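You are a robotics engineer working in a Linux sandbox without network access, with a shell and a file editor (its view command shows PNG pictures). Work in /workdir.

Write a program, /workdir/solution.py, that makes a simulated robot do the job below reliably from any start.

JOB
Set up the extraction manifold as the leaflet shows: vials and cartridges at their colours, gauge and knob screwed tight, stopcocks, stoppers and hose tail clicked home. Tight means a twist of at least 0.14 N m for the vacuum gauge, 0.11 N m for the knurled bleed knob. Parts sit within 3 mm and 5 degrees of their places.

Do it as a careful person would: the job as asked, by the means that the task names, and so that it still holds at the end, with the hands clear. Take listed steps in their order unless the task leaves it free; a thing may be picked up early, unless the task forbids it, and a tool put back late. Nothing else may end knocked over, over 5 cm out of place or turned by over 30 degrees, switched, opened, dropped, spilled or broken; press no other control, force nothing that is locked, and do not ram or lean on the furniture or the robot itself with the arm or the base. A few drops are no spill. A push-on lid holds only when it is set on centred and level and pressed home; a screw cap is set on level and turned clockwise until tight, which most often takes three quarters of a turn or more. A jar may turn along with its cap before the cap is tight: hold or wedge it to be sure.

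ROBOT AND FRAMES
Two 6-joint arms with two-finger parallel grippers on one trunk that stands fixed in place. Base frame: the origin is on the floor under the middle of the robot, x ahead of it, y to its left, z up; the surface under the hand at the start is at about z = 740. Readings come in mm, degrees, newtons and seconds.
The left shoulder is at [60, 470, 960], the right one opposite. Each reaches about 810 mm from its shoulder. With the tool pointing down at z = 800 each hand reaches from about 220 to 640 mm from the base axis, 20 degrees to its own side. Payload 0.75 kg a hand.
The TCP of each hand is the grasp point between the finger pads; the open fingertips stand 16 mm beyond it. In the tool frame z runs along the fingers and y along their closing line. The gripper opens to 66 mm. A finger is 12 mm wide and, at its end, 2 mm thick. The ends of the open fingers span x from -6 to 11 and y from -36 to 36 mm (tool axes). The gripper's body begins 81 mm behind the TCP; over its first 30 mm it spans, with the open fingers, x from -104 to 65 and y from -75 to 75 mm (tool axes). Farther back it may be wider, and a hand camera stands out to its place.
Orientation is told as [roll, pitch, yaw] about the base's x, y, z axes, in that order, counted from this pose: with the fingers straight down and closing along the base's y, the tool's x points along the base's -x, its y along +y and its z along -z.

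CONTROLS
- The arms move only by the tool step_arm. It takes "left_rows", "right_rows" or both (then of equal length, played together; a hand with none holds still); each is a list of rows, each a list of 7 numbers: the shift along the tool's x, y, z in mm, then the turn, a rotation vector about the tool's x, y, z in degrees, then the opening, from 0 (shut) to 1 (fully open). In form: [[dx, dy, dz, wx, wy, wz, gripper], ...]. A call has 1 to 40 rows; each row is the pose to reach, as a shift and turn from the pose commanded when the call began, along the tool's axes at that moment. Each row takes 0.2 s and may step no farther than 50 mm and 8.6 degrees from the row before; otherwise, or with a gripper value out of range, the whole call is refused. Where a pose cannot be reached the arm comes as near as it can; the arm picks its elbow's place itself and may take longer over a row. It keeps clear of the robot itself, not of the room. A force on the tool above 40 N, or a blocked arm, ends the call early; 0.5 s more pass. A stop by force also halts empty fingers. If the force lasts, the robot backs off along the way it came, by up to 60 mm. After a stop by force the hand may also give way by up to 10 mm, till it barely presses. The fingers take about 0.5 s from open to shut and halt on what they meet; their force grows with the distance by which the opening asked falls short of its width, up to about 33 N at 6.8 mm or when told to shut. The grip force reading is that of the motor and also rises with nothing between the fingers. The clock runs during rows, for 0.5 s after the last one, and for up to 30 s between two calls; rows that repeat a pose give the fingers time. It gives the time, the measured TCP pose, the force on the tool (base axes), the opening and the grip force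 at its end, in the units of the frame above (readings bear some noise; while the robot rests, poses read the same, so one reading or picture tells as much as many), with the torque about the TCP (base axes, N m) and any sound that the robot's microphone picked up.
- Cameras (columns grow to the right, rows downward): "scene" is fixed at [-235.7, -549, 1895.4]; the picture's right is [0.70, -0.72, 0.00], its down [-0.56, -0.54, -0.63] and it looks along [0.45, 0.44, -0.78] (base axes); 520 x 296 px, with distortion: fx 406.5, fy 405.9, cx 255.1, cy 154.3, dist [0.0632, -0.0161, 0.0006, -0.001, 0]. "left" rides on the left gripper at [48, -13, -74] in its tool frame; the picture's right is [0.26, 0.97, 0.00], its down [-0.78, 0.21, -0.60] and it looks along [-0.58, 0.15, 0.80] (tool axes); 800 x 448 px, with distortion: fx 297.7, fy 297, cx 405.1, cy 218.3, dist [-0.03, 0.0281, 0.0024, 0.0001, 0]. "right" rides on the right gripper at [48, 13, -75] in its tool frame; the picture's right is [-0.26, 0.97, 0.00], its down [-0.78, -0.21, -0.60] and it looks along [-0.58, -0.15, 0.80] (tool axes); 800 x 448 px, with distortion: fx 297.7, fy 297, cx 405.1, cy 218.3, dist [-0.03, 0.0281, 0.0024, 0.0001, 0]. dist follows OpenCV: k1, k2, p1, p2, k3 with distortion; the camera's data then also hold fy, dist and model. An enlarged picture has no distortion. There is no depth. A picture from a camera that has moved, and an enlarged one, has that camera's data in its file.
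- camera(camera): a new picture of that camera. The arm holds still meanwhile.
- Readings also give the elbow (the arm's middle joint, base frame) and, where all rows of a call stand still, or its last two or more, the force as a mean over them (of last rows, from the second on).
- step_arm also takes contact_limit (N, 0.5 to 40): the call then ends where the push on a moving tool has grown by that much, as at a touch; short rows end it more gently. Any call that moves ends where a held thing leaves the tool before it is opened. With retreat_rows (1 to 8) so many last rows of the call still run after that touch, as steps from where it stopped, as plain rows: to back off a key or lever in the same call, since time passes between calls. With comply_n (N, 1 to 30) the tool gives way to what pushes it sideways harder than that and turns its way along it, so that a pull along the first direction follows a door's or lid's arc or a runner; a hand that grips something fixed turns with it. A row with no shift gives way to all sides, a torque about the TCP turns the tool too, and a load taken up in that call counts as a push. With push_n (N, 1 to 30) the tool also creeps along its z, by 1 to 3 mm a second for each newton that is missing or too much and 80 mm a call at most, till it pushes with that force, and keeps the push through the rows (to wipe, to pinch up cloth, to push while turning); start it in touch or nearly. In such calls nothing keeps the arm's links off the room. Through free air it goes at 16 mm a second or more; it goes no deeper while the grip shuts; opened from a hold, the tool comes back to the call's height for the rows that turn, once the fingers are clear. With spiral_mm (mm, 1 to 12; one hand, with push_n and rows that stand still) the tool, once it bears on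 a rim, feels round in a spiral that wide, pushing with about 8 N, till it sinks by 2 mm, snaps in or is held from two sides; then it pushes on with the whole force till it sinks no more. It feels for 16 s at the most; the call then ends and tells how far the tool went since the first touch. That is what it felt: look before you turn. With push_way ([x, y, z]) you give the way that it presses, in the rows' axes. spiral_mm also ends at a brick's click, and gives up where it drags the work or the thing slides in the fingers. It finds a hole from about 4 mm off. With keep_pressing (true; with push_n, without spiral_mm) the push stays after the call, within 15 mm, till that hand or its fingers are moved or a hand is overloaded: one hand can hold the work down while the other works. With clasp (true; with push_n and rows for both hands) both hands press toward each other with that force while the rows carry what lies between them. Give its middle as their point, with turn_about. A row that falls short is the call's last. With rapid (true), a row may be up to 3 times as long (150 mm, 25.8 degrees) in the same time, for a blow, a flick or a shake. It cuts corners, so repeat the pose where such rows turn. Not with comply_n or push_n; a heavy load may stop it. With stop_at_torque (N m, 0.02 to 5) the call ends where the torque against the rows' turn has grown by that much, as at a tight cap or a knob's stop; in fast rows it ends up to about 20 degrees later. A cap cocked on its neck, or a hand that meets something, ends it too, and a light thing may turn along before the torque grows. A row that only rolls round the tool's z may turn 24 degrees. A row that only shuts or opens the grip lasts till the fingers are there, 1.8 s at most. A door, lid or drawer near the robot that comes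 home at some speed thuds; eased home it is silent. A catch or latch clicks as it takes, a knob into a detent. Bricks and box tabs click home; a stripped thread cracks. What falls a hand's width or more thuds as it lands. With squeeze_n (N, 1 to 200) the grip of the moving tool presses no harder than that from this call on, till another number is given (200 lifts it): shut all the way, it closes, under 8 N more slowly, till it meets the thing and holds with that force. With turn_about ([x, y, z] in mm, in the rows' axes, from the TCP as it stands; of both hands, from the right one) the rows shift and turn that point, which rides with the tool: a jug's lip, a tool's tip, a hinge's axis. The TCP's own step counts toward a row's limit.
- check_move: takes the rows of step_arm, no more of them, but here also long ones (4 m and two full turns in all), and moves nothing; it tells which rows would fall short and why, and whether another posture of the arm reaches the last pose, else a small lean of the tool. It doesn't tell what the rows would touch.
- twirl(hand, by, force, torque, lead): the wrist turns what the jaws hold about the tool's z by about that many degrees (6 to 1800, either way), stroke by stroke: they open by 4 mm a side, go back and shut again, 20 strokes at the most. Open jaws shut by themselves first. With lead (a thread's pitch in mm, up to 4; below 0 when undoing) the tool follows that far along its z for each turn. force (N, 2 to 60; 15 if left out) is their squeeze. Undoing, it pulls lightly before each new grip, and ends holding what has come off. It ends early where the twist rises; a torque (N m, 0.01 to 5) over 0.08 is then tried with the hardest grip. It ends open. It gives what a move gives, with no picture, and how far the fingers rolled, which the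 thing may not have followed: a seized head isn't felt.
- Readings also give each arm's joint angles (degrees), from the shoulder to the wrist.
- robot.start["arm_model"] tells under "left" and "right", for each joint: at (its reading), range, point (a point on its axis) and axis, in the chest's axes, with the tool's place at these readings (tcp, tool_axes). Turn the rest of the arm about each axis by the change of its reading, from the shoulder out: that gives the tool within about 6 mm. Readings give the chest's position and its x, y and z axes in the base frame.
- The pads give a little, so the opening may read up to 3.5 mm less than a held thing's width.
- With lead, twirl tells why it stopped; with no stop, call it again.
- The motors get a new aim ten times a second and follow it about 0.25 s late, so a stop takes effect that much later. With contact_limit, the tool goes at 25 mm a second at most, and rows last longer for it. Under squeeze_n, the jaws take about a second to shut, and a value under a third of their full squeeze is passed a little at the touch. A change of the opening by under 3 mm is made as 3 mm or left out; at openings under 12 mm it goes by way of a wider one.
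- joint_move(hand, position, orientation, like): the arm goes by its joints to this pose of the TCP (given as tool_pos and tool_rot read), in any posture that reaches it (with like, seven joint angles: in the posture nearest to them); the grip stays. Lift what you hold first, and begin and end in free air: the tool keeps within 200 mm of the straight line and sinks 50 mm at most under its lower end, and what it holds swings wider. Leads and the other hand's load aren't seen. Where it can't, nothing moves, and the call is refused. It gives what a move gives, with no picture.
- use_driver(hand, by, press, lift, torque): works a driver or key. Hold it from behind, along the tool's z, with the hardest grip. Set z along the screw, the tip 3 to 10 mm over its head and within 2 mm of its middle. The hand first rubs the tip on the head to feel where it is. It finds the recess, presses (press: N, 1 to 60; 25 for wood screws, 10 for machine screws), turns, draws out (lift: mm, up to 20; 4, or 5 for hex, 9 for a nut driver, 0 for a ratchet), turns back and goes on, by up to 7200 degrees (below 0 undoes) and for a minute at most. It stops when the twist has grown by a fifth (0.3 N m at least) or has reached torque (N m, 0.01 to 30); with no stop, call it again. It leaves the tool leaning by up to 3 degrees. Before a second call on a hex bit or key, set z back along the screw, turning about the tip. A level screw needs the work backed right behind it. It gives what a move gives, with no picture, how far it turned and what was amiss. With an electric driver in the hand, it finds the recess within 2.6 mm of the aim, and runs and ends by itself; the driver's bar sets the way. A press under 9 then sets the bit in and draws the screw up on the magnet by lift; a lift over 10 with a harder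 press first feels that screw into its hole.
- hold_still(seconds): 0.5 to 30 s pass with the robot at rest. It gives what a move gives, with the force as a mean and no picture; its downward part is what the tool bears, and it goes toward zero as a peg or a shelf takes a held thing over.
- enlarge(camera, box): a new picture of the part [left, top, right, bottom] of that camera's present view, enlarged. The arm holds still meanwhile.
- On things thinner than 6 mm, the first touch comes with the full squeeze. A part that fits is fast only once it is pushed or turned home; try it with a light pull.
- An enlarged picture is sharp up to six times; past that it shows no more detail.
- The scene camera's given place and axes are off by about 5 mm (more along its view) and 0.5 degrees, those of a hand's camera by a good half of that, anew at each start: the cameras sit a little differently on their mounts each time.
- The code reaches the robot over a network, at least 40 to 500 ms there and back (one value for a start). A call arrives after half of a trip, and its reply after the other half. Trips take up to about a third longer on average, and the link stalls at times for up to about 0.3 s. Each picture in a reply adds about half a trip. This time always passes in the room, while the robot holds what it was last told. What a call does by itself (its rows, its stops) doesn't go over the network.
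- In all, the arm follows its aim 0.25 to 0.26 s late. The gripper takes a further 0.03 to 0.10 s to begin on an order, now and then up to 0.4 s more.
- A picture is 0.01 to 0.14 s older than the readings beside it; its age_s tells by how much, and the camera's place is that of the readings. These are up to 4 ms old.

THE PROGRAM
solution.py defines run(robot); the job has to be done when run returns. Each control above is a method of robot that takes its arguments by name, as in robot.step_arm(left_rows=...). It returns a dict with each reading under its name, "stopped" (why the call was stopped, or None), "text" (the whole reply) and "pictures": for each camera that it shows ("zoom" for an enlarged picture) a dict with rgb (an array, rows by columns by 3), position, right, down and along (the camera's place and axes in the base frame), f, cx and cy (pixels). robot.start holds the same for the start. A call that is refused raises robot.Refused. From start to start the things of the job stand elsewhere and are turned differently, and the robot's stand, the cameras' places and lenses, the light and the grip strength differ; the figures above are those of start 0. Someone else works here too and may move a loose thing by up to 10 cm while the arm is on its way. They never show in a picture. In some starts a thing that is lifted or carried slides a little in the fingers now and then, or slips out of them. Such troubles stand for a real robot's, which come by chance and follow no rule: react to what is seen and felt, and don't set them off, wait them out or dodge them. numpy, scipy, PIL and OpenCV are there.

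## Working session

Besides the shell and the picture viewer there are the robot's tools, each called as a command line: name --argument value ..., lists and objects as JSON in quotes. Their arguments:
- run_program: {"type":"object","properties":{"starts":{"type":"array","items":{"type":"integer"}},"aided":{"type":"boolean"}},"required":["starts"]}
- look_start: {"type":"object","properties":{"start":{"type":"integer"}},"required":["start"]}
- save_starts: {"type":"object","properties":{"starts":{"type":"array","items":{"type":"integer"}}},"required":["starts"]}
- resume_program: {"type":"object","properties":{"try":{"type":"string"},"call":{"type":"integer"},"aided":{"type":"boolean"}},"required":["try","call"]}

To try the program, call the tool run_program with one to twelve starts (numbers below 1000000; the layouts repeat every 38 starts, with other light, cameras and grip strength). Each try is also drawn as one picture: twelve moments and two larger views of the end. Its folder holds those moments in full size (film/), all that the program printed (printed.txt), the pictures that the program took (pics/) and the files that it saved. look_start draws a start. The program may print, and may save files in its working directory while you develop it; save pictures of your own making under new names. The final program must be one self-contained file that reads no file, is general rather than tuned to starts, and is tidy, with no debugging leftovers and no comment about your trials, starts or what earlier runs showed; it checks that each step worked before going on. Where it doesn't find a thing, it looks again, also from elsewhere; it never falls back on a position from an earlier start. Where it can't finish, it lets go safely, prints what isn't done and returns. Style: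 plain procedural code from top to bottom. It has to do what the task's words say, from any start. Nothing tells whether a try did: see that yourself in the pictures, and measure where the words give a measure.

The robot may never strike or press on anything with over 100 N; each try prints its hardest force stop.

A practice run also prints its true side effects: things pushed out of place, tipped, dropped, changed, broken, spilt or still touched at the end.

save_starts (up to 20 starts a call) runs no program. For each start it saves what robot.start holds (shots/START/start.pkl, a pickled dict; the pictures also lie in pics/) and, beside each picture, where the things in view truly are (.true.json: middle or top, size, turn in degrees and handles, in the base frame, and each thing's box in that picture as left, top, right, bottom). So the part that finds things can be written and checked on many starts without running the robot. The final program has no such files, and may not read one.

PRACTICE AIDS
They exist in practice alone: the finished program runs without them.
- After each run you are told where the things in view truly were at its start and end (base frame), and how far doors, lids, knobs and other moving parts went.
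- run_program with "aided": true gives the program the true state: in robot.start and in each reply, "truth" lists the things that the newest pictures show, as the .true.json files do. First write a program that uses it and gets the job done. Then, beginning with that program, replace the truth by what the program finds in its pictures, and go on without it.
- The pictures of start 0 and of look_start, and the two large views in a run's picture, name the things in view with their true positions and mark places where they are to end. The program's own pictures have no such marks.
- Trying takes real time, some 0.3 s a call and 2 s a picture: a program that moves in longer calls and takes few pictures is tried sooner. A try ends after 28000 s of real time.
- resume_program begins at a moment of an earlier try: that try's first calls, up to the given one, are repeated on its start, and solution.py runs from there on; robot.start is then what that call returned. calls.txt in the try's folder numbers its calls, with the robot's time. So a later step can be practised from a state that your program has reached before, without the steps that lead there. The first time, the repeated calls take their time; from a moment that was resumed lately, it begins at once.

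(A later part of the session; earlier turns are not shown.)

```bash
cd /workdir; ls; ls src tools; wc -l src/*; cat src/80_handle*
```

```text
cal1.pkl
notes.txt
pics
runs
shots
solution.py
src
start0
tools
v
src:
00_head.py
10_maths.py
20_shapes.py
30_views.py
40_calib.py
50_find.py
60_move.py
65_room.py
70_survey.py
72_parts.py
75_grips.py
80_handle.py
85_slide.py
90_job.py

tools:
__pycache__
ana.py
brief.sh
build.py
cal1.py
cal2.py
calls.py
collect.py
dev.py
dev_full.py
ed.py
ev.sh
exp19.py
gripsheet.py
handviews.py
held.py
layouts.py
lib.py
live.py
mkwarm.py
mock.py
mont.py
nt.sh
partsheet.py
plateviews.py
recal.py
refits.py
show.py
t_aim.py
t_aim2.py
t_aim3.py
t_all.py
t_axial.py
t_cart.py
t_ch.py
t_cock.py
t_cock2.py
t_depth.py
t_far.py
t_hyst.py
t_leaf.py
t_link.py
t_lurch.py
t_mem.py
t_model.py
t_parts.py
t_plan.py
t_plates.py
t_reach.py
t_screw.py
t_seek.py
t_shove.py
t_shut.py
t_slide.py
t_slip.py
t_stand.py
t_stiff.py
t_stiff2.py
t_survey.py
t_vial.py
t_way.py
t_why.py
t_yaw.py
top.py
topview.py
    15 src/00_head.py
   162 src/10_maths.py
   158 src/20_shapes.py
   247 src/30_views.py
   103 src/40_calib.py
   237 src/50_find.py
   187 src/60_move.py
   183 src/65_room.py
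   261 src/70_survey.py
   164 src/72_parts.py
   245 src/75_grips.py
   483 src/80_handle.py
    93 src/85_slide.py
   350 src/90_job.py
  2888 total


# ------------------------------------------------------------------ taking and putting

WEIGHT = {"carrier": .15, "cover": .25, "gauge": .1, "vial": .03}
ASIDES = lattice(10, 10, 21, 21)
PAD = np.array([PAD_MIDDLE, 0, 10])
PLATE_FEET = np.c_[oblong(210, 80), np.zeros(4)]


def move_plate(plate, T):
    """Gives a plate a new pose, along with all that rides on it."""
    for thing in obstacles(*S.unknown, plate):
        if thing.T[2, 3] > plate.T[2, 3] + 2 and within(plate, thing.T[:2, 3], 0):
            thing.T = T @ inv(plate.T) @ thing.T
    plate.T = T


def things_before(view, thing):
    """The things that may hide a thing in a view."""
    eye = camera_of(view)[:3, 3]
    if thing.kind in PLATES:
        return [t for t in S.things if t.kind in RESTS or t.kind == "cover" and t.T[2, 3] > thing.T[2, 3] + 50]
    return [t for t in S.things if t.kind in RESTS and t is not thing and norm(middle_of(t) - eye) < norm(middle_of(thing) - eye)]


def fit_plate(views, plate, start, doubt):
    """Fits a plate to views from a pose that may be so many mm off."""
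    views, cameras = [masked(v, things_before(v, plate)) for v in views], [camera_of(v) for v in views]
    scale = max(v.f / norm(middle_of(plate) - C[:3, 3]) for v, C in zip(views, cameras))
    reaches = np.geomspace(np.clip((doubt + 1) * scale, 6, 40), 2, 5)
    fit = fit_shape(views, cameras, plate.shape, start, spread(start, [doubt, doubt, 1.2], [.3, .3, doubt / 2]), reaches, .5 * (len(views) > 1))
    note("  plate", plate.kind, fit.share, fit.counts, gap(plate.T, fit.T) * [1, 1, 1, 57, 57, 57],
         "sd", np.sqrt(np.diag(np.linalg.inv(fit.firmness + 1e-3 * np.eye(6))))[[0, 1, 2, 5]] * [1, 1, 1, 57])
    fit.there = None if fit.counts.sum() <= 40 else bool(fit.share > .55)
    return fit


def refit_plate(views, plate, doubt=3):
    """Corrects a plate's pose; tells whether it is there, or gives None if too little of it shows."""
    lying_flat = plate.T[2, 2] > np.cos(1.5 * DEG)
    fit = fit_plate(views, plate, level(*plate.T[:2, 3], plate.stay.height, yaw_of(plate.T)) if lying_flat else plate.T, doubt)
    if fit.there:
        move_plate(plate, fit.T)
    return fit.there


def refit(hand, thing):
    """Looks at a thing from where the hand stands and corrects its pose; tells whether it is there."""
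    view = take_view(hand, corners(thing), 3.2)
    if thing.kind in PLATES:
        return refit_plate([view], thing)
    for doubt in (5, 12):
        fit = fit_part(thing.kind, thing.T, [masked(view, things_before(view, thing))], (doubt, doubt, 1.2), (2, 2, 8))
        if fit.rating > .45:
            break
    note("  refit", thing.kind, fit.rating, fit.share, fit.counts[0], fit.T[:3, 3] - thing.T[:3, 3], gap(thing.T, fit.T)[3:] / DEG, fit.T[2])
    if fit.rating > .45:
        thing.T, thing.handle_seen = fit.T, getattr(fit, "handle_seen", False)
    return fit.rating > .45


def check_grip(hand):
    """Looks how the held thing sits in the fingers; tells whether it was seen."""
    held = S.held[hand]
    view = take_view(hand, corners(held.thing), 4)

    def fitter(grip):
        fits = []
        for slide, lean in ((2, 0), (6, 0), (5, 14), (5, -14), (5, 30), (5, -30)):
            start = shift(*PAD) @ pose(about(1, lean * DEG)) @ shift(*-PAD) @ grip
            slack = spread(start, [slide, .3, slide], [.7, 1.5 * slide, .7], apply(inv(start), PAD))
            slack[5, 5] += (5 * DEG) ** 2
            fits.append(fit_shape([view], [mount(hand)], held.thing.shape, start, slack, np.geomspace(min(slide * view.f / 48, 60), 2, 6)))
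            if fits[-1].share > .72:
                break
        return max(fits, key=lambda f: f.share + .04 * (f is fits[0]) - .3 * angle_between(f.T[:3, 2], grip[:3, 2]))

    fit = with_handle(fitter, [view], [mount(hand)], held.thing.kind, held.grip)
    note("  grip", held.thing.kind, 0, fit.share, fit.counts[0], fit.T[:3, 3] - held.grip[:3, 3], turn_vector(fit.T[:3, :3] @ held.grip[:3, :3].T) / DEG)
    if fit.share > .48:
        held.grip, held.thing.T = fit.T, tool(hand) @ fit.T
    held.thing.handle_seen = fit.share > .48 and getattr(fit, "handle_seen", False)
    return fit.share > .48


def centred(G):
    """The pose that a round thing takes in the tool's frame when the fingers close on it."""
    axis, nearest = G[:3, 2], G[:3, 3] + G[:3, 2] * dot(G[:3, 2], PAD - G[:3, 3])
    if abs(axis[1]) > .7:
        return G
    return shift(*nearest * [1, 0, 1]) @ pose(swing(axis, axis * [1, 0, 1])) @ shift(*-nearest) @ G


def gripping(hand, radius):
    return abs(S.width[hand] + 1.3 - 2 * radius) < 3.6


def reach_for(thing, move):
    """Brings the open fingers round a thing, after a last look at it."""
    hand, back, believed = move.hand, stand_off(thing.kind, move.G), thing.T
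    activate(hand)
    travel(hand, joints_for(hand, thing.T @ inv(move.G) @ shift(0, 0, -back)), opening_for(move.radius))
    if not refit(hand, thing):
        raise Trouble(f"the {thing.kind} is not where it was")
    T = thing.T @ inv(move.G)
    if norm(gap(believed @ inv(move.G), T)[:3]) > 4:
        if not np.isfinite(rate_tools(hand, T[None], back, opening_for(move.radius), headroom(thing), [thing])[0]):
            raise Trouble(f"the {thing.kind} needs another grip")
    glide(hand, T @ shift(0, 0, 8 - back))
    arrive(hand, T, EZ[None] * 10, .9)


def lift_clear(hand):
    """Lifts the held thing straight up, out of whatever it stands in."""
    heights = np.arange(25, 140, 20)
    q = joints_for(hand, pose(p=heights[:, None] * EZ) @ tool(hand))
    reached = np.minimum.accumulate(leeway(q)) > 0
    room = room_at(hand, q[reached]) if reached.any() else [0]
    glide(hand, shift(0, 0, heights[np.minimum(room, 8).argmax()]) @ tool(hand), 7)


def take(thing, move):
    """Grips a thing, lightly at first, and lifts it."""
    hand = move.hand
    thing.tried.append((hand, move.G))
    reach_for(thing, move)
    grip = centred(inv(tool(hand)) @ thing.T)
    for squeeze in (8, 200):
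        reply = set_fingers(hand, 0, squeeze_n=squeeze)
        note("  closed", S.width[hand], "of", 2 * move.radius, reply[hand + "_grasp_force"])
        if not gripping(hand, move.radius):
            raise Trouble(f"the fingers missed the {thing.kind}")
    S.held[hand] = Record(thing=thing, grip=grip, planned=move.G, radius=move.radius, place=move.place)
    S.load[hand], thing.turned = WEIGHT.get(family(thing.kind), 0.), 0.
    if headroom(thing) < 25:
        glide(hand, shift(10, 0, 0) @ tool(hand) @ shift(0, 0, -20), 7)
    lift_clear(hand)
    if not gripping(hand, move.radius):
        raise Trouble(f"the {thing.kind} slipped out")
    check_grip(hand)


def let_go(hand):
    """Opens the fingers and draws the hand back."""
    held = S.held[hand]
    ease(hand)
    S.held[hand], S.load[hand] = None, 0.
    set_fingers(hand, opening_for(held.radius))
    resync(hand)
    glide(hand, tool(hand) @ shift(0, 0, -stand_off(held.thing.kind, held.grip)))


def rate_turns(hand, place):
    """The turns about its own axis with which the held thing can be brought to a place, and their costs."""
    held = S.held[hand]
    turns = AZIMUTHS[:1] if held.thing.kind in KEYED else AZIMUTHS
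    off = gap(inv(held.grip), inv(held.planned))
    as_planned = norm(off[:3]) < 5 and norm(off[3:]) < 10 * DEG
    for grip in [held.grip] + [held.planned] * int(as_planned):
        cost = rate_tools(hand, pose_at(place) @ turns @ inv(grip), stand_off(held.thing.kind, grip),
                          opening_for(held.radius), place.lift, [held.thing])
        if np.isfinite(cost).any():
            break
    return turns, cost


def look_over(hand, place):
    """Looks at the held thing and at the plate below it from one spot, so that the camera's errors cancel."""
    held = S.held[hand]
    if not check_grip(hand) and not gripping(hand, held.radius):
        raise Trouble(f"the {held.thing.kind} slipped out")
    if place.plate and held.thing.kind in RESTS:
        mouth = pose_at(place)[:3, 3] + EZ * place.sunk
        if not refit_plate([take_view(hand, mouth, 1.5)], place.plate) and refit_plate([take_view(hand, mouth, 1)], place.plate) is False:
            raise Trouble(f"the {place.plate.kind} is not where it was")


def next_aside(hand, misses):
    """The likeliest offset of a hole from where it was seen, given the points at which the held thing has met its rim."""
    sight = unit(S.held[hand].thing.T[:3, 3] - (tool(hand) @ mount(hand))[:3, 3])
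    draws = S.random.normal(size=(3000, 5))
    holes = (.7 * draws[:, :3] + 1.2 * draws[:, 3:4] * sight) * np.exp(.35 * draws[:, 4:])
    likely = np.ones(len(holes))
    for miss in misses:
        off, height = norm((miss - holes)[:, :2]), (miss - holes)[:, 2]
        likely *= (1 - .93 * np.exp(-(off / 1.3) ** 4)) * (.1 + np.exp(-2 * (height - np.clip(off - 2.4, -2.4, 0)) ** 2))
    return ASIDES[(likely @ (norm(ASIDES - holes[:, None, :2]) < 1.2)).argmax()] * bool(misses)


def last_click():
    """Whether a part was last heard to snap home or to pop loose; empty if neither."""
    return max(("", "snap", "pop"), key=lambda click: S.heard.rfind(click) if click else -1)


def lean_on(hand, T, force, point):
    reply = bear_down(hand, T, force, point)
    if S.held[hand] and not gripping(hand, S.held[hand].radius) and last_click() != "snap":
        raise Trouble(f"the {S.held[hand].thing.kind} slipped out")
    return reply


def sink(hand, seat, lowest, hardest=10):
    """Lowers the held thing to so far above its seat, bearing down where it sticks; gives the height that it reaches."""
    held, force = S.held[hand], 0
    height, held.touch = held.thing.T[2, 3] - seat[2, 3], held.thing.T
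    while height > lowest + .8 and force <= hardest:
        before, reach = height, .5 if force else min(5, height - lowest + .5)
        reply = lean_on(hand, shift(0, 0, height - reach) @ seat @ inv(held.grip), force, held.grip[:3, 3])
        height = held.thing.T[2, 3] - seat[2, 3]
        held.touch = held.touch if force else held.thing.T
        note("  sink", force, held.thing.T[:3, 3] - seat[:3, 3], reply[hand + "_contact_force"], S.width[hand])
        if reply["stopped"]:
            break
        force = 0 if before - height > (2 if force else reach * .6) else force + 5
    return height


def press(hand, point, forces):
    """Presses down harder and harder, till a snap is heard or the hand gives way."""
    T = tool(hand)
    for force in forces:
        if last_click() == "snap":
            break
        reply = lean_on(hand, T, force, point)
        note("  press", force, apply(tool(hand), point) - apply(T, point), reply[hand + "_contact_force"], S.width[hand])
        if reply["stopped"] or norm(apply(tool(hand), point) - apply(T, point)) > 4:
            break


def raise_to(hand, seat):
    """Takes the held thing straight up to the height of a pose."""
    ease(hand)
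    glide(hand, shift(0, 0, seat[2, 3] - S.held[hand].thing.T[2, 3]) @ tool(hand), 6, learn=False)


def entered(hand, place, depth):
    """Lowers the held plate so far into the chamber; tells whether all its corners have gone in, rather than tilted on the rim."""
    sink(hand, pose_at(place), place.sunk - depth, 5)
    seen = check_grip(hand)
    note("  corners", apply(inv(pose_at(place)) @ S.held[hand].thing.T, PLATE_FEET)[:, 2] - place.sunk)
    return seen and apply(inv(pose_at(place)) @ S.held[hand].thing.T, PLATE_FEET)[:, 2].max() < place.sunk - depth + 2.7


def lower_in(hand, place):
    """Lowers the carrier or the cover into the chamber, edging away from the side on which it catches."""
    held, chamber = S.held[hand], place.plate

    def hover(height):
        arrive(hand, shift(0, 0, height) @ pose_at(place) @ inv(held.grip), apply(held.grip, PLATE_FEET), 1.)

    for _ in range(4):
        glide(hand, shift(0, 0, place.sunk + 12) @ pose_at(place) @ inv(held.grip), 16)
        resync(hand)
        look_over(hand, place)
        hover(place.sunk + 3.5)
        if entered(hand, place, 5) and entered(hand, place, 13):
            break
        lean = held.thing.T[:2, 2] - chamber.T[:2, 2] + S.random.normal(0, .003, 2)
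        note("  missed", 0, lean / DEG)
        raise_to(hand, shift(0, 0, place.sunk + 14) @ pose_at(place))
        move_plate(chamber, shift(*2.2 * unit(lean), 0) @ chamber.T)
    else:
        raise Trouble(f"the {held.thing.kind} does not go into the chamber")
    if held.thing.kind == "cover":
        sink(hand, pose_at(place), 0)
        return
    glide(hand, shift(0, 0, 7) @ pose_at(place) @ inv(held.grip), 9, learn=False)
    check_grip(hand)
    refit_plate([take_view(hand, corners(chamber), 1)], chamber, 1.5)
    for _ in range(3):
        hover(3.5)
        sink(hand, pose_at(place), 0)
        if norm((held.thing.T - pose_at(place))[:2, 3]) < 1:
            break


def put(hand, place):
    """Brings the held thing over a place and lowers it in, feeling for the hole where it misses."""
    held, kind = S.held[hand], S.held[hand].thing.kind
    held.place = place
    for S.cramped in sorted({S.cramped, 1}):
        turns, cost = rate_turns(hand, place)
        note("  turn", cost.min())
        if np.isfinite(cost).any():
            break
    else:
        raise Trouble(f"the {kind} sits badly in the fingers")
    shallow = 0 < place.sunk < 5  # too shallow to tell by sight: the rim is felt first
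    gently = family(kind) == "cartridge" and place.sunk > 0  # a stiff hold on it would lever the stopcock loose
    misses, mouth, aside = [], place.sunk, np.zeros(2)

    def seat(height=0.):
        return shift(*aside, height) @ pose_at(place) @ turns[cost.argmin()]

    travel(hand, joints_for(hand, seat(place.lift) @ inv(held.grip)))
    if kind in PLATES and place.plate:
        return lower_in(hand, place)
    first_seen = place.plate and place.plate.T
    for attempt in range(12):
        feeling = shallow and attempt % 4 == 0
        if feeling or not shallow:
            if place.lift > place.sunk + 26 or attempt:
                glide(hand, seat(place.sunk + 12) @ inv(held.grip), 16)
            resync(hand)
            if place.plate:
                move_plate(place.plate, first_seen)  # else the errors of look after look add up
            look_over(hand, place)
        aside = unit(tool(hand)[:2, 1]) * 6.5 if feeling else next_aside(hand, misses)
        glide(hand, seat(place.sunk + 8) @ inv(held.grip))
        if held.thing.T[2, 3] > seat(place.sunk + 14)[2, 3]:
            raise Trouble(f"something is in the {kind}'s way")
        arrive(hand, seat(place.sunk + 3.5) @ inv(held.grip), held.grip[None, :3, 3], (1.1 if feeling else .7) if place.plate else 2)
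        if gently:
            set_fingers(hand, 0, squeeze_n=10)
        unsure = kind == "stopcock" and not held.thing.handle_seen  # then it must not click home yet
        height = sink(hand, seat(), max(place.sunk - 5, -3 * shallow), 0 if feeling else 5 if gently or unsure else 10)
        miss = (held.touch - pose_at(place))[:3, 3]
        if shallow:
            mouth = np.clip(height, place.sunk - 3 if feeling else mouth, place.sunk + 4)
        if height < mouth - (1.9 if shallow else 2.3) or place.sunk == 0:
            if place.sunk > 30:
                aside = np.zeros(2)
                glide(hand, seat(7) @ inv(held.grip), 9, learn=False)
            if place.sunk > 5:
                height = sink(hand, seat(), 2 if kind in SNAPPING else 0)
            if height < 4.5:
                return
        note("  missed", height, miss - mouth * EZ)
        misses.append(miss - mouth * EZ)
        raise_to(hand, seat(place.sunk + 6))
    raise Trouble(f"the {kind} does not go into its place")


def plan_shove(thing, pushed):
    """The best way for the shut fingertips to push a part, or else its neighbour, so that the part can be gripped."""
    ways, floor = np.c_[CIRCLE[::2], np.zeros(18)], corners(thing)[:, 2].min()
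    allowed = np.isfinite(grips_for(thing.kind).cost)
    after = np.min([rate_grips(thing, pose(p=22 * ways) @ thing.T, h, allowed).min((1, 2)) for h in HANDS], 0)
    k, starts = S.random.integers(18, size=200000), np.c_[middle_of(thing)[:2] + S.random.uniform(-65, 65, (200000, 2)), np.full(200000, floor + 4)]
    pushes = ways[k] * (1 if pushed is thing else -1)
    meets = np.isfinite(after[k]) & (distance_to(pushed, starts) > 3) & (distance_to(pushed, starts + 13 * pushes) < 0)
    k, starts, pushes = k[meets][:3000], starts[meets][:3000], pushes[meets][:3000]
    leans = S.random.normal(0, .3, (2, len(k)))
    R = about(0, leans[0]) @ about(1, leans[1]) @ about(2, S.random.uniform(0, 2 * np.pi, len(k))) @ TOOL_DOWN
    tools = np.array([pose(R, starts + along * pushes) @ shift(-PAD_MIDDLE, 0, -FINGERTIP) for along in (0, 15, 30)])
    shoves, lever = [], abs(np.cross(starts - middle_of(pushed), pushes)[:, 2])
    for hand in HANDS if len(k) else ():
        cost = after[k] + lever / (15 if pushed.kind == "tray" else 4) + 4 * (leans ** 2).sum(0) + sum(rate_tools(hand, T, 45, 0, 25, [pushed] * bool(n)) for n, T in enumerate(tools))
        shoves.append(Record(cost=cost.min() + 3 * pushed.shoves + 2 * (pushed.kind in RESTS), hand=hand, tools=tools[:, cost.argmin()], pushed=pushed))
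        note("shove", pushed.kind, hand, len(k), cost.min(), after[k[cost.argmin()]], pushes[cost.argmin()], starts[cost.argmin()] - middle_of(thing), leans[:, cost.argmin()] / DEG)
    return shoves


def shove(thing):
    """Makes room for the fingers round a part that can't be gripped as it lies."""
    loose = [t for t in S.things if t is not thing and (lies_loose(t) or t.kind == "tray" and t.shoves < 2)]
    loose = [t for t in loose if distance_to(t, corners(thing)).min() < 20 and not within(t, middle_of(thing)[:2], 0)]
    best = min([s for pushed in [thing, *loose] for s in plan_shove(thing, pushed)], key=lambda s: s.cost, default=None)
    if not best or not np.isfinite(best.cost):
        return
    hand, (first, _, last) = best.hand, best.tools
    activate(hand)
    travel(hand, joints_for(hand, first @ shift(0, 0, -45)), opening_for(4))
    set_fingers(hand, 0, squeeze_n=200)
    arrive(hand, first, EZ[None] * 10, 1.2)
    best.pushed.shoves, best.pushed.doubted = best.pushed.shoves + 1, True
    glide(hand, last, 3, learn=False)
    glide(hand, shift(0, 0, 25) @ tool(hand) @ shift(0, 0, -20), learn=False)
    set_fingers(hand, opening_for(4))


def tamp(thing):
    """Presses on a part's top with the shut fingertips."""
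    tilts = np.repeat(np.arange(-3, 7) * 10, 24)
    tips = np.c_[PAD_MIDDLE + 4.5 * np.sign(tilts), 0 * tilts, FINGERTIP + 0 * tilts]
    G = pose(about(1, np.pi + tilts * DEG), tips) @ shift(0, 0, -HEIGHT[thing.kind] - 4) @ np.tile(AZIMUTHS, (10, 1, 1))
    costs = {h: rate_tools(h, thing.T @ inv(G), 32, opening_for(4), 25, [thing]) + (tilts / 20) ** 2 + staleness(thing, h, G)
             for h in HANDS}
    hand = min(HANDS, key=lambda h: costs[h].min())
    k = costs[hand].argmin()
    thing.tried.append((hand, G[k]))
    note("tamp", hand, tilts[k], costs[hand][k])
    if not np.isfinite(costs[hand][k]):
        raise Trouble(f"no way to press on the {thing.kind}")
    reach_for(thing, Record(hand=hand, G=G[k], radius=4))
    set_fingers(hand, 0, squeeze_n=200)
    bear_down(hand, shift(0, 0, -6) @ tool(hand), 0, tips[k])
    press(hand, tips[k], (6, 15, 21, 26, 31))
    ease(hand)
    glide(hand, shift(0, 0, 8) @ tool(hand) @ shift(0, 0, -28), learn=False)
    set_fingers(hand, opening_for(4))


# ------------------------------------------------------------------ screwing

THREADS = {"knob": Record(pitch=1.25, turns=6, squeeze=200, twist=.18), "gauge": Record(pitch=1.5, turns=3, squeeze=18, twist=.21)}
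SHORT_STROKE = 40 * DEG


def plan_stroke(thing):
    """The hand and grip that give a part the longest clockwise turn in comfort, and that turn."""
    grips = grips_for(thing.kind)
    strokes = []
    for S.cramped, poorer in ((0, 1), (1, 2.5)):
        allowed = np.isfinite(grips.cost) & (abs(grips.tilt) <= 60)[:, None] & (grips.cost < grips.cost.min() + poorer)
        for hand in HANDS:
            cost = grips.cost + rate_grips(thing, thing.T[None], hand, allowed)[0] + ((grips.tilt / 30) ** 2 + (grips.tilt != 0))[:, None]
            cost += staleness(thing, hand, grips.G)
            q = np.nan_to_num(backward(hand, thing.T @ inv(grips.G)))
            onward = np.where(abs(np.roll(q, -1, 1) - q).max(-1) < 40 * DEG, np.maximum(cost, np.roll(cost, -1, 1)), np.inf)
            for steps in range(2, 20):
                total = np.max([np.roll(onward, -n, 1) for n in range(steps)], 0) + 24 / steps + 3 * S.cramped
                k, a = np.unravel_index(total.argmin(), total.shape)
                G = shift(-PAD_MIDDLE * (grips.tilt[k] == 0), 0, 0) @ grips.G[k, a]
                strokes.append(Record(cost=total[k, a], hand=hand, G=G, radius=grips.radius[k], angle=steps * 15 * DEG,
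                                      cramped=S.cramped, tilt=grips.tilt[k]))
        stroke = min(strokes, key=lambda s: s.cost)
        if stroke.cost < 12:
            break
    S.cramped = stroke.cramped
    note("stroke", thing.kind, stroke.hand, stroke.cost, stroke.angle / DEG, stroke.tilt, S.cramped)
    if not np.isfinite(stroke.cost):
        raise Trouble(f"no way to turn the {thing.kind}")
    return stroke


def screw(thing):
    """Turns a part down its stud, stroke by stroke, till it has twice stood more than the twist that makes it tight."""
    thread, chamber = THREADS[thing.kind], known("chamber")[0]
    length = 2 * np.pi * thread.turns

    def follow_thread():
        left = max(0., length - thing.turned) / (2 * np.pi) * thread.pitch
        thing.T = level(*thing.T[:2, 3], chamber.T[2, 3] + BLOCK_TOP + left, 0)

    def swing_hand(first, last, **options):
        angles = np.linspace(first, last, 3 + int(abs(last - first) / DEG / 6))
        arc = joints_for(hand, thing.T @ level(0, 0, 0, -angles) @ inv(stroke.G))
        if not np.isfinite(arc).all():
            raise Trouble(f"the {thing.kind} has gone out of reach")
        reply = follow(hand, arc, 42, 8, learn=False, **options)
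        if reply["stopped"]:
            raise Trouble(f"turning the {thing.kind} was stopped: {reply['stopped']}")
        return reply

    def twist(first, push=0):
        """Turns the hand on to the stroke's end; gives the torque that it meets there, its own friction included."""
        reply = swing_hand(first, stroke.angle, dwell=3, relax=False, push=push)
        note("  stroke", thing.turned / DEG, "short", stroke.angle / DEG - (-yaw_of(tool(hand) @ stroke.G) / DEG + 30) % 360 + 30, reply[hand + "_torque"], reply[hand + "_contact_force"], (tool(hand) @ stroke.G)[:3, 3] - thing.T[:3, 3], S.width[hand], reply[hand + "_grasp_force"])
        return reply[hand + "_torque"][2] + np.cross(tool(hand)[:3, 3] - thing.T[:3, 3], reply[hand + "_contact_force"])[2] / 1000

    follow_thread()
    stroke = plan_stroke(thing)
    hand, refusals = stroke.hand, 0
    thing.tried.append((hand, stroke.G))
    reach_for(thing, stroke)
    follow_thread()
    idle = twist(0)
    for count in range(120):
        if refusals == 2 or thing.turned > 1.3 * length + 2 * np.pi:
            break
        first = stroke.angle - np.clip(length + 70 * DEG - thing.turned, min(SHORT_STROKE, stroke.angle), stroke.angle)
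        swing_hand(stroke.angle, first, dwell=1)
        if count % 3 == 2 or thing.turned > length:
            before = thing.T
            refit(hand, thing)
            dragged, thing.T = shift(*(thing.T - before)[:2, 3], 0), before
            move_plate(chamber, dragged @ chamber.T)
            swing_hand(first, first)
        set_fingers(hand, 0, squeeze_n=thread.squeeze if thing.turned < length + np.pi else 200)
        if not gripping(hand, stroke.radius):
            raise Trouble(f"the fingers missed the {thing.kind}")
        resistance = twist(first, 3 * (thing.turned < 2 * np.pi)) - idle
        thing.turned += stroke.angle - first
        refusals = refusals + 1 if resistance > thread.twist and thing.turned > length else 0
        note("  resistance", resistance, refusals)
        set_fingers(hand, opening_for(stroke.radius))
        follow_thread()
    glide(hand, tool(hand) @ shift(0, 0, -stand_off(thing.kind, stroke.G)))
    if refusals < 2:
        thing.turned = length
        raise Trouble(f"the {thing.kind} does not get tight")
```

```bash
cd /workdir; cat src/90_job*
```

```text
# ------------------------------------------------------------------ when things go otherwise

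def seek_nearby(view, plate):
    """Seeks a plate round its last place and makes sure of it in a closer view; tells whether it was found."""
    on_chamber = plate.kind in SEAT_HEIGHTS and within(known("chamber")[0], plate.T[:2, 3], 40)
    for height in [TABLE + SEAT_HEIGHTS[plate.kind], TABLE] if on_chamber else [TABLE]:
        fit = seek_plate(plate.kind, view, plate.T[:2, 3] + [[-150], [150]], height)
        if fit:
            T = level(*fit.T[:2, 3], height, yaw_of(fit.T))
            for closer in close_views(apply(T @ inv(plate.T), middle_of(plate)), 1, 1.3, S.things, (220, 280)):
                fit = fit_plate([closer], plate, T, 10)
                if fit.there:
                    move_plate(plate, fit.T)
                    plate.stay = Record(height=height)
                    return True
    return False


def relocate(plate):
    """Finds a plate anew near where it was; tells whether it has moved."""
    before = plate.T
    for attempt in range(6):
        point = middle_of(plate) + np.r_[S.random.normal(0, 15 * attempt, 2), 0]
        for view in close_views(point, 1, 1, S.things, (250 + 25 * attempt, 330 + 25 * attempt), 15):
            if refit_plate([view], plate, 10 if plate.kind == "chamber" else 3) or refit_plate([view], plate, 16) or seek_nearby(view, plate):
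                return norm(gap(before, plate.T) * [1, 1, 1, 100, 100, 100]) > 4
    raise Trouble(f"the {plate.kind} is nowhere to be seen")


def pin_down(hand, chamber):
    """Measures the chamber's pose from three sides, since one view may take the inner edge of a glass wall for the outer."""
    for _ in range(3):
        views = overlook(hand, [apply(chamber.T, [x, 0, 0])[:2] for x in (70, 10, 40)])
        if views and refit_plate(views, chamber, 10):
            return
        relocate(chamber)


def plate_under(thing):
    kinds = ["chamber"] if thing.kind in PLATES else PLATES
    under = [t for t in S.things if t.kind in kinds and t.T[2, 3] < thing.T[2, 3] - 2 and within(t, thing.T[:2, 3], 0)]
    return max(under, key=lambda t: t.T[2, 3], default=None)


def look_again(thing, with_plate):
    """Looks closely where a thing should be, and seeks it if it isn't there; if asked, at the plate under it first."""
    plate = plate_under(thing)
    if plate and with_plate:
        relocate(plate)
    if thing.kind in PLATES:
        relocate(thing)
        return
    fit = inspect(thing.kind, middle_of(thing), True, thing)
    if not fit and plate and not with_plate and relocate(plate):
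        fit = inspect(thing.kind, middle_of(thing), True, thing)
    if fit:
        take_fit(thing, fit)
        thing.sure = True
    else:
        S.things = [t for t in S.things if t is not thing]
        search(middle_of(thing))


def dropped_into(place, thing):
    """The pose that a thing takes when it settles in a place that it is nearly in."""
    seat = pose_at(place)
    return pose(swing(thing.T[:3, 2], seat[:3, 2]) @ thing.T[:3, :3], seat[:3, 3])


def lay(hand, place):
    """Lets go of the held thing, which has been put in its place."""
    thing = S.held[hand].thing
    let_go(hand)
    thing.tried, thing.handle_seen, thing.tamped = [], False, 0
    thing.T, thing.mode, thing.sure = dropped_into(place, thing), place.mode, False
    if thing.kind in PLATES:
        thing.T, thing.stay = pose_at(place), Record(height=TABLE + SEAT_HEIGHTS[thing.kind] * bool(place.plate))


def any_stance(hand, place):
    """Places over the same spot for the held thing as it sits in a hand that points downward."""
    held, floor = S.held[hand], TABLE + TRAY_TOP * within(known("tray")[0], pose_at(place)[:2, 3], 0)
    for tilt in (0, 25, -25):
        R = pose(about(2, S.random.uniform(-1.5, 1.5)) @ about(1, tilt * DEG) @ TOOL_DOWN)
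        lowest = apply(R @ held.grip, np.vstack([p.points for p in held.thing.shape]))[:, 2].min()
        fall = max(0, lowest + 2 - apply(R, hand_balls(FULL_OPENING)[:, :3])[:, 2].min())
        middle = apply(R @ held.grip, EZ * HEIGHT[held.thing.kind] / 2)
        yield place_on(None, shift(*pose_at(place)[:2, 3] - middle[:2], floor + fall - lowest) @ R @ held.grip, 0, cost=15 + fall)


def set_aside(hand):
    """Puts the held thing down wherever the hand can."""
    thing = S.held[hand].thing
    if thing.kind in PLATES:
        places = [place_on(None, thing.origin, 0)]
    else:
        spots = free_spots(thing, 40)
        places = free_holes(thing) + spots + [place for spot in spots[::4] for place in any_stance(hand, spot)]
    place = min(places, key=lambda p: rate_turns(hand, p)[1].min() + p.cost)
    put(hand, place)
    lay(hand, place)


def withdraw(hand):
    """Backs a hand out of whatever it may be touching."""
    ease(hand)
    held = S.held[hand]
    if held and not gripping(hand, held.radius):
        S.held[hand], S.load[hand] = None, 0.
        if norm((held.thing.T - pose_at(held.place))[:3, 3]) < 15:
            held.thing.T = dropped_into(held.place, held.thing)
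    if not S.held[hand] and S.opening[hand] == 0:
        set_fingers(hand, min(FULL_OPENING, S.width[hand] + 14))
    ways = np.array([shift(0, 0, 20) @ tool(hand), tool(hand) @ shift(0, 0, -30)][:1 if S.held[hand] else 2])
    q = joints_for(hand, ways)
    q = q[leeway(q) > -3 * DEG]
    if len(q) and room_at(hand, S.q[hand][None])[0] < 15:
        follow(hand, q[room_at(hand, q).argmax()][None], 7, learn=False)
    resync(hand)


def back_off():
    for hand in HANDS:
        if not parked(hand):
            withdraw(hand)


def take_stock():
    """Empties the hands, and looks for the things whose places are in doubt."""
    for hand in HANDS:
        if S.held[hand]:
            set_aside(hand)
    for thing in [t for t in S.things if t.doubted]:
        thing.doubted = False
        look_again(thing, True)


# ------------------------------------------------------------------ the job

SEAT_HEIGHTS = {"carrier": 8., "cover": 91.}
CARRIER_FLOOR = 4.


def seats():
    """For each step of the leaflet, the kinds of things that it takes and their places."""
    chamber, carrier, cover = (known(kind)[0] for kind in ("chamber", "carrier", "cover"))
    return [[("hose tail", place_on(chamber, shift(*STUDS["hose tail"], BLOCK_TOP), 9.6))],
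            [(kind, place_on(chamber, shift(*STUDS[kind], BLOCK_TOP + thread.turns * thread.pitch), 10.9 - thread.turns * thread.pitch, 22))
             for kind, thread in THREADS.items()],
            [("carrier", place_on(chamber, shift(0, 0, SEAT_HEIGHTS["carrier"]), RIM - SEAT_HEIGHTS["carrier"], 128))],
            [(colour + " vial", place_on(carrier, shift(*at, CARRIER_FLOOR), CARRIER_TOP - CARRIER_FLOOR, 122)) for colour, at in PORTS.items()],
            [("cover", place_on(chamber, shift(0, 0, SEAT_HEIGHTS["cover"]), RIM - SEAT_HEIGHTS["cover"], 44))],
            [("stopper", place_on(cover, shift(*at, PORT_TOP - 8), 8)) for at in SPARE_PORTS],
            [("stopcock", place_on(cover, shift(*at, PORT_TOP - 8), 8)) for at in PORTS.values()],
            [(colour + " cartridge", place_on(cover, shift(*at, PORT_TOP + 20), 10)) for colour, at in PORTS.items()]]


def in_place(thing, goal):
    off = gap(pose_at(goal), thing.T)
    note("  off", thing.kind, off * [1, 1, 1, 57, 57, 57])
    if thing.turned > 90 * DEG:
        return norm(off[:2]) < 9 and thing.T[2, 2] > .9
    if thing.kind in THREADS:
        off[2] -= np.clip(off[2], goal.sunk - 10.9, 0)
    if thing.kind in SNAPPING:
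        off[2] -= np.clip(off[2], 0, 1.5)
    if thing.kind == "hose tail":  # it can stand no nearer than 11 mm beside its stud
        return norm(off[:2]) < 8 and abs(off[2]) < 3 and norm(off[3:5]) < 14 * DEG
    if thing.kind == "cover":  # it can't lie level at this height but with its plug in the chamber
        return norm(off[:2]) < 7 and abs(off[2]) < 3 and norm(off[3:5]) < 1.5 * DEG and abs(off[5]) < 4 * DEG
    near, level_enough = (1.9, 2 * DEG) if thing.kind == "carrier" else (2.6, 6 * DEG)
    facing = thing.kind not in KEYED or abs(off[5]) < min(level_enough, 3.5 * DEG)
    return norm(off[:2]) < near and abs(off[2]) < 3 and norm(off[3:5]) < level_enough and facing


def next_thing(kind, goal):
    """The thing of this kind to go on with: one that is already at the goal or on its way, else the handiest."""
    if not any(not t.home for t in known(kind)):
        search()
    loose = [t for t in known(kind) if not t.home]
    if not loose:
        raise Trouble(f"no {kind} is to be found")
    return min(loose, key=lambda t: (norm(t.T[:3, 3] - pose_at(goal)[:3, 3]) > 15, len(t.tried), -t.T[2, 2] // .5))


def carry(thing, goal):
    """Takes a thing one move nearer to its goal, or a part out of its way; tells whether it is now there."""
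    kind, move = thing.kind, plan(thing, goal, (0, 1))
    if not move:
        thing.tried.append((None, np.eye(4)))
        other = in_the_way(thing)
        if other:
            carry(other, spare_place(other, thing))
            return False
        move = plan(thing, goal, (2.5,))
    thing.doubted = True
    if not move:
        if lies_loose(thing):
            shove(thing)
        raise Trouble(f"there is no grip for the {kind}")
    hand, final = move.hand, move.place is goal and not goal.mode
    if kind in PLATES:
        if thing.stay.height == TABLE:
            thing.origin = thing.T
        pin_down(hand, goal.plate)
    take(thing, move)
    put(hand, move.place)
    if final and family(kind) == "cartridge" and last_click() == "pop":
        glide(hand, shift(0, 0, 25) @ tool(hand), 6, learn=False)
        raise Trouble(f"the stopcock under the {kind} has come loose")
    if final and kind in SNAPPING and (kind != "stopcock" or thing.handle_seen):
        press(hand, S.held[hand].grip[:3, 3], (14, 19, 23, 27))
    lay(hand, move.place)
    thing.fast = final and kind in SNAPPING and last_click() == "snap"
    if not refit(hand, thing) and not thing.fast:
        raise Trouble(f"the {kind} has not stayed where it was put")
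    if final and (kind == "carrier" or not in_place(thing, goal)):
        seen = thing.T
        refit_plate([take_view(hand, corners(goal.plate), 1)], goal.plate, 1.5 if kind in PLATES else 3)
        thing.T = seen
        if not in_place(thing, goal) and not thing.fast:
            raise Trouble(f"the {kind} does not sit in its place")
    thing.doubted = False
    return final


def advance(thing, goal):
    """Does the next thing that a part or plate needs; tells whether it is now in its place and fast."""
    kind = thing.kind
    if not thing.fast:
        if kind in RESTS and not thing.sure and (kind == "stopcock" and not thing.handle_seen or thing.T[2, 2] < .9):
            look_again(thing, False)
            return False
        if (thing.tamped == 2 or not in_place(thing, goal)) and not carry(thing, goal):
            return False
    if kind in SNAPPING and not thing.fast:
        if kind == "stopcock" and not thing.handle_seen and not thing.sure:
            return False
        thing.T, thing.tamped = dropped_into(goal, thing), thing.tamped + 1
        tamp(thing)
        thing.fast = last_click() == "snap"
        if not thing.fast:
            raise Trouble(f"the {kind} has not clicked home")
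    if family(kind) == "cartridge" and last_click() == "pop":
        raise Trouble(f"the stopcock under the {kind} has come loose")
    if kind in THREADS:
        screw(thing)
        relocate(goal.plate)
    return True


def mend_stopcock(upper, goal):
    """Sets the stopcock anew that has come loose under a cartridge, after taking that off."""
    if norm((upper.T - pose_at(goal))[:3, 3]) < 15:
        carry(upper, spare_place(upper))
    stopcock = min(known("stopcock"), key=lambda t: norm((t.T - pose_at(goal))[:3, 3]))
    stopcock.home, stopcock.fast, stopcock.sure, stopcock.handle_seen = None, False, False, False
    deliver("stopcock", place_on(goal.plate, shift(*goal.at[:2, 3], PORT_TOP - 8), 8))
    S.heard = ""


def deliver(kind, goal):
    """Gets a thing of this kind into its place, by as many moves and new attempts as it takes."""
    troubles, S.heard = 0, ""
    for _ in range(50):
        thing = None
        try:
            take_stock()
            thing = next_thing(kind, goal)
            S.tag = kind
            if family(kind) == "cartridge" and last_click() == "pop":
                mend_stopcock(thing, goal)
            if advance(thing, goal):
                thing.home = goal
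                note("DONE", kind)
                return
        except Trouble:
            note("!!", sys.exc_info()[1])
            troubles += 1 if thing else 3
            if troubles > 12:
                raise
            if thing:
                thing.doubted = True
            back_off()
    raise Trouble(f"the {kind} could not be brought to its place")


def fetch_awkward_parts():
    """Brings those parts nearer that would be out of reach behind the finished manifold."""
    manifold = Record(T=known("chamber")[0].T, shape=MANIFOLD)
    for _ in range(8):
        try:
            take_stock()
            awkward = [t for t in S.things if family(t.kind) in ("stopper", "stopcock", "cartridge") and shut_in(t, manifold)]
            if not awkward:
                return
            thing = min(awkward, key=lambda t: len(t.tried))
            note("awkward", thing.kind, middle_of(thing))
            if thing.sure:
                thing.sure = False
                if not plan(thing, spare_place(thing)):
                    slide_chamber(crowding(thing))
                carry(thing, spare_place(thing))
            else:
                look_again(thing, False)
        except Trouble:
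            note("!!", sys.exc_info()[1])
            back_off()


def far_first(step):
    return sorted(step, key=lambda seat: -min(norm(pose_at(seat[1])[:3, 3] - SHOULDER[hand]) for hand in HANDS))


def clear_hands():
    for hand in HANDS:
        for action in (withdraw, set_aside, let_go, park):
            try:
                if S.held[hand] or action in (withdraw, park):
                    action(hand)
            except Trouble as trouble:
                print(trouble)


def do_steps(undone):
    """Takes the leaflet's steps in their order, and strikes off what is done."""
    steps = seats()
    undone[:] = [kind for step in steps for kind, _ in step]
    fetch_awkward_parts()
    slide_chamber(strain_at(list(STUDS.values()), [EASY_REACH[kind] for kind in STUDS]))
    for step in steps:
        if step[0][0] == "carrier":
            slide_chamber(strain_at(list(PORTS.values()), EASY_REACH["port"]), for_good=True)
        for kind, goal in far_first(step):
            deliver(kind, goal)
            undone.remove(kind)


def run(robot):
    undone = ["all steps"]
    try:
        begin(robot)
        survey()
        do_steps(undone)
        print("The manifold is set up.")
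    except Trouble as trouble:
        print(f"Stopped: {trouble}. Not done: {', '.join(undone)}.")
    clear_hands()
```

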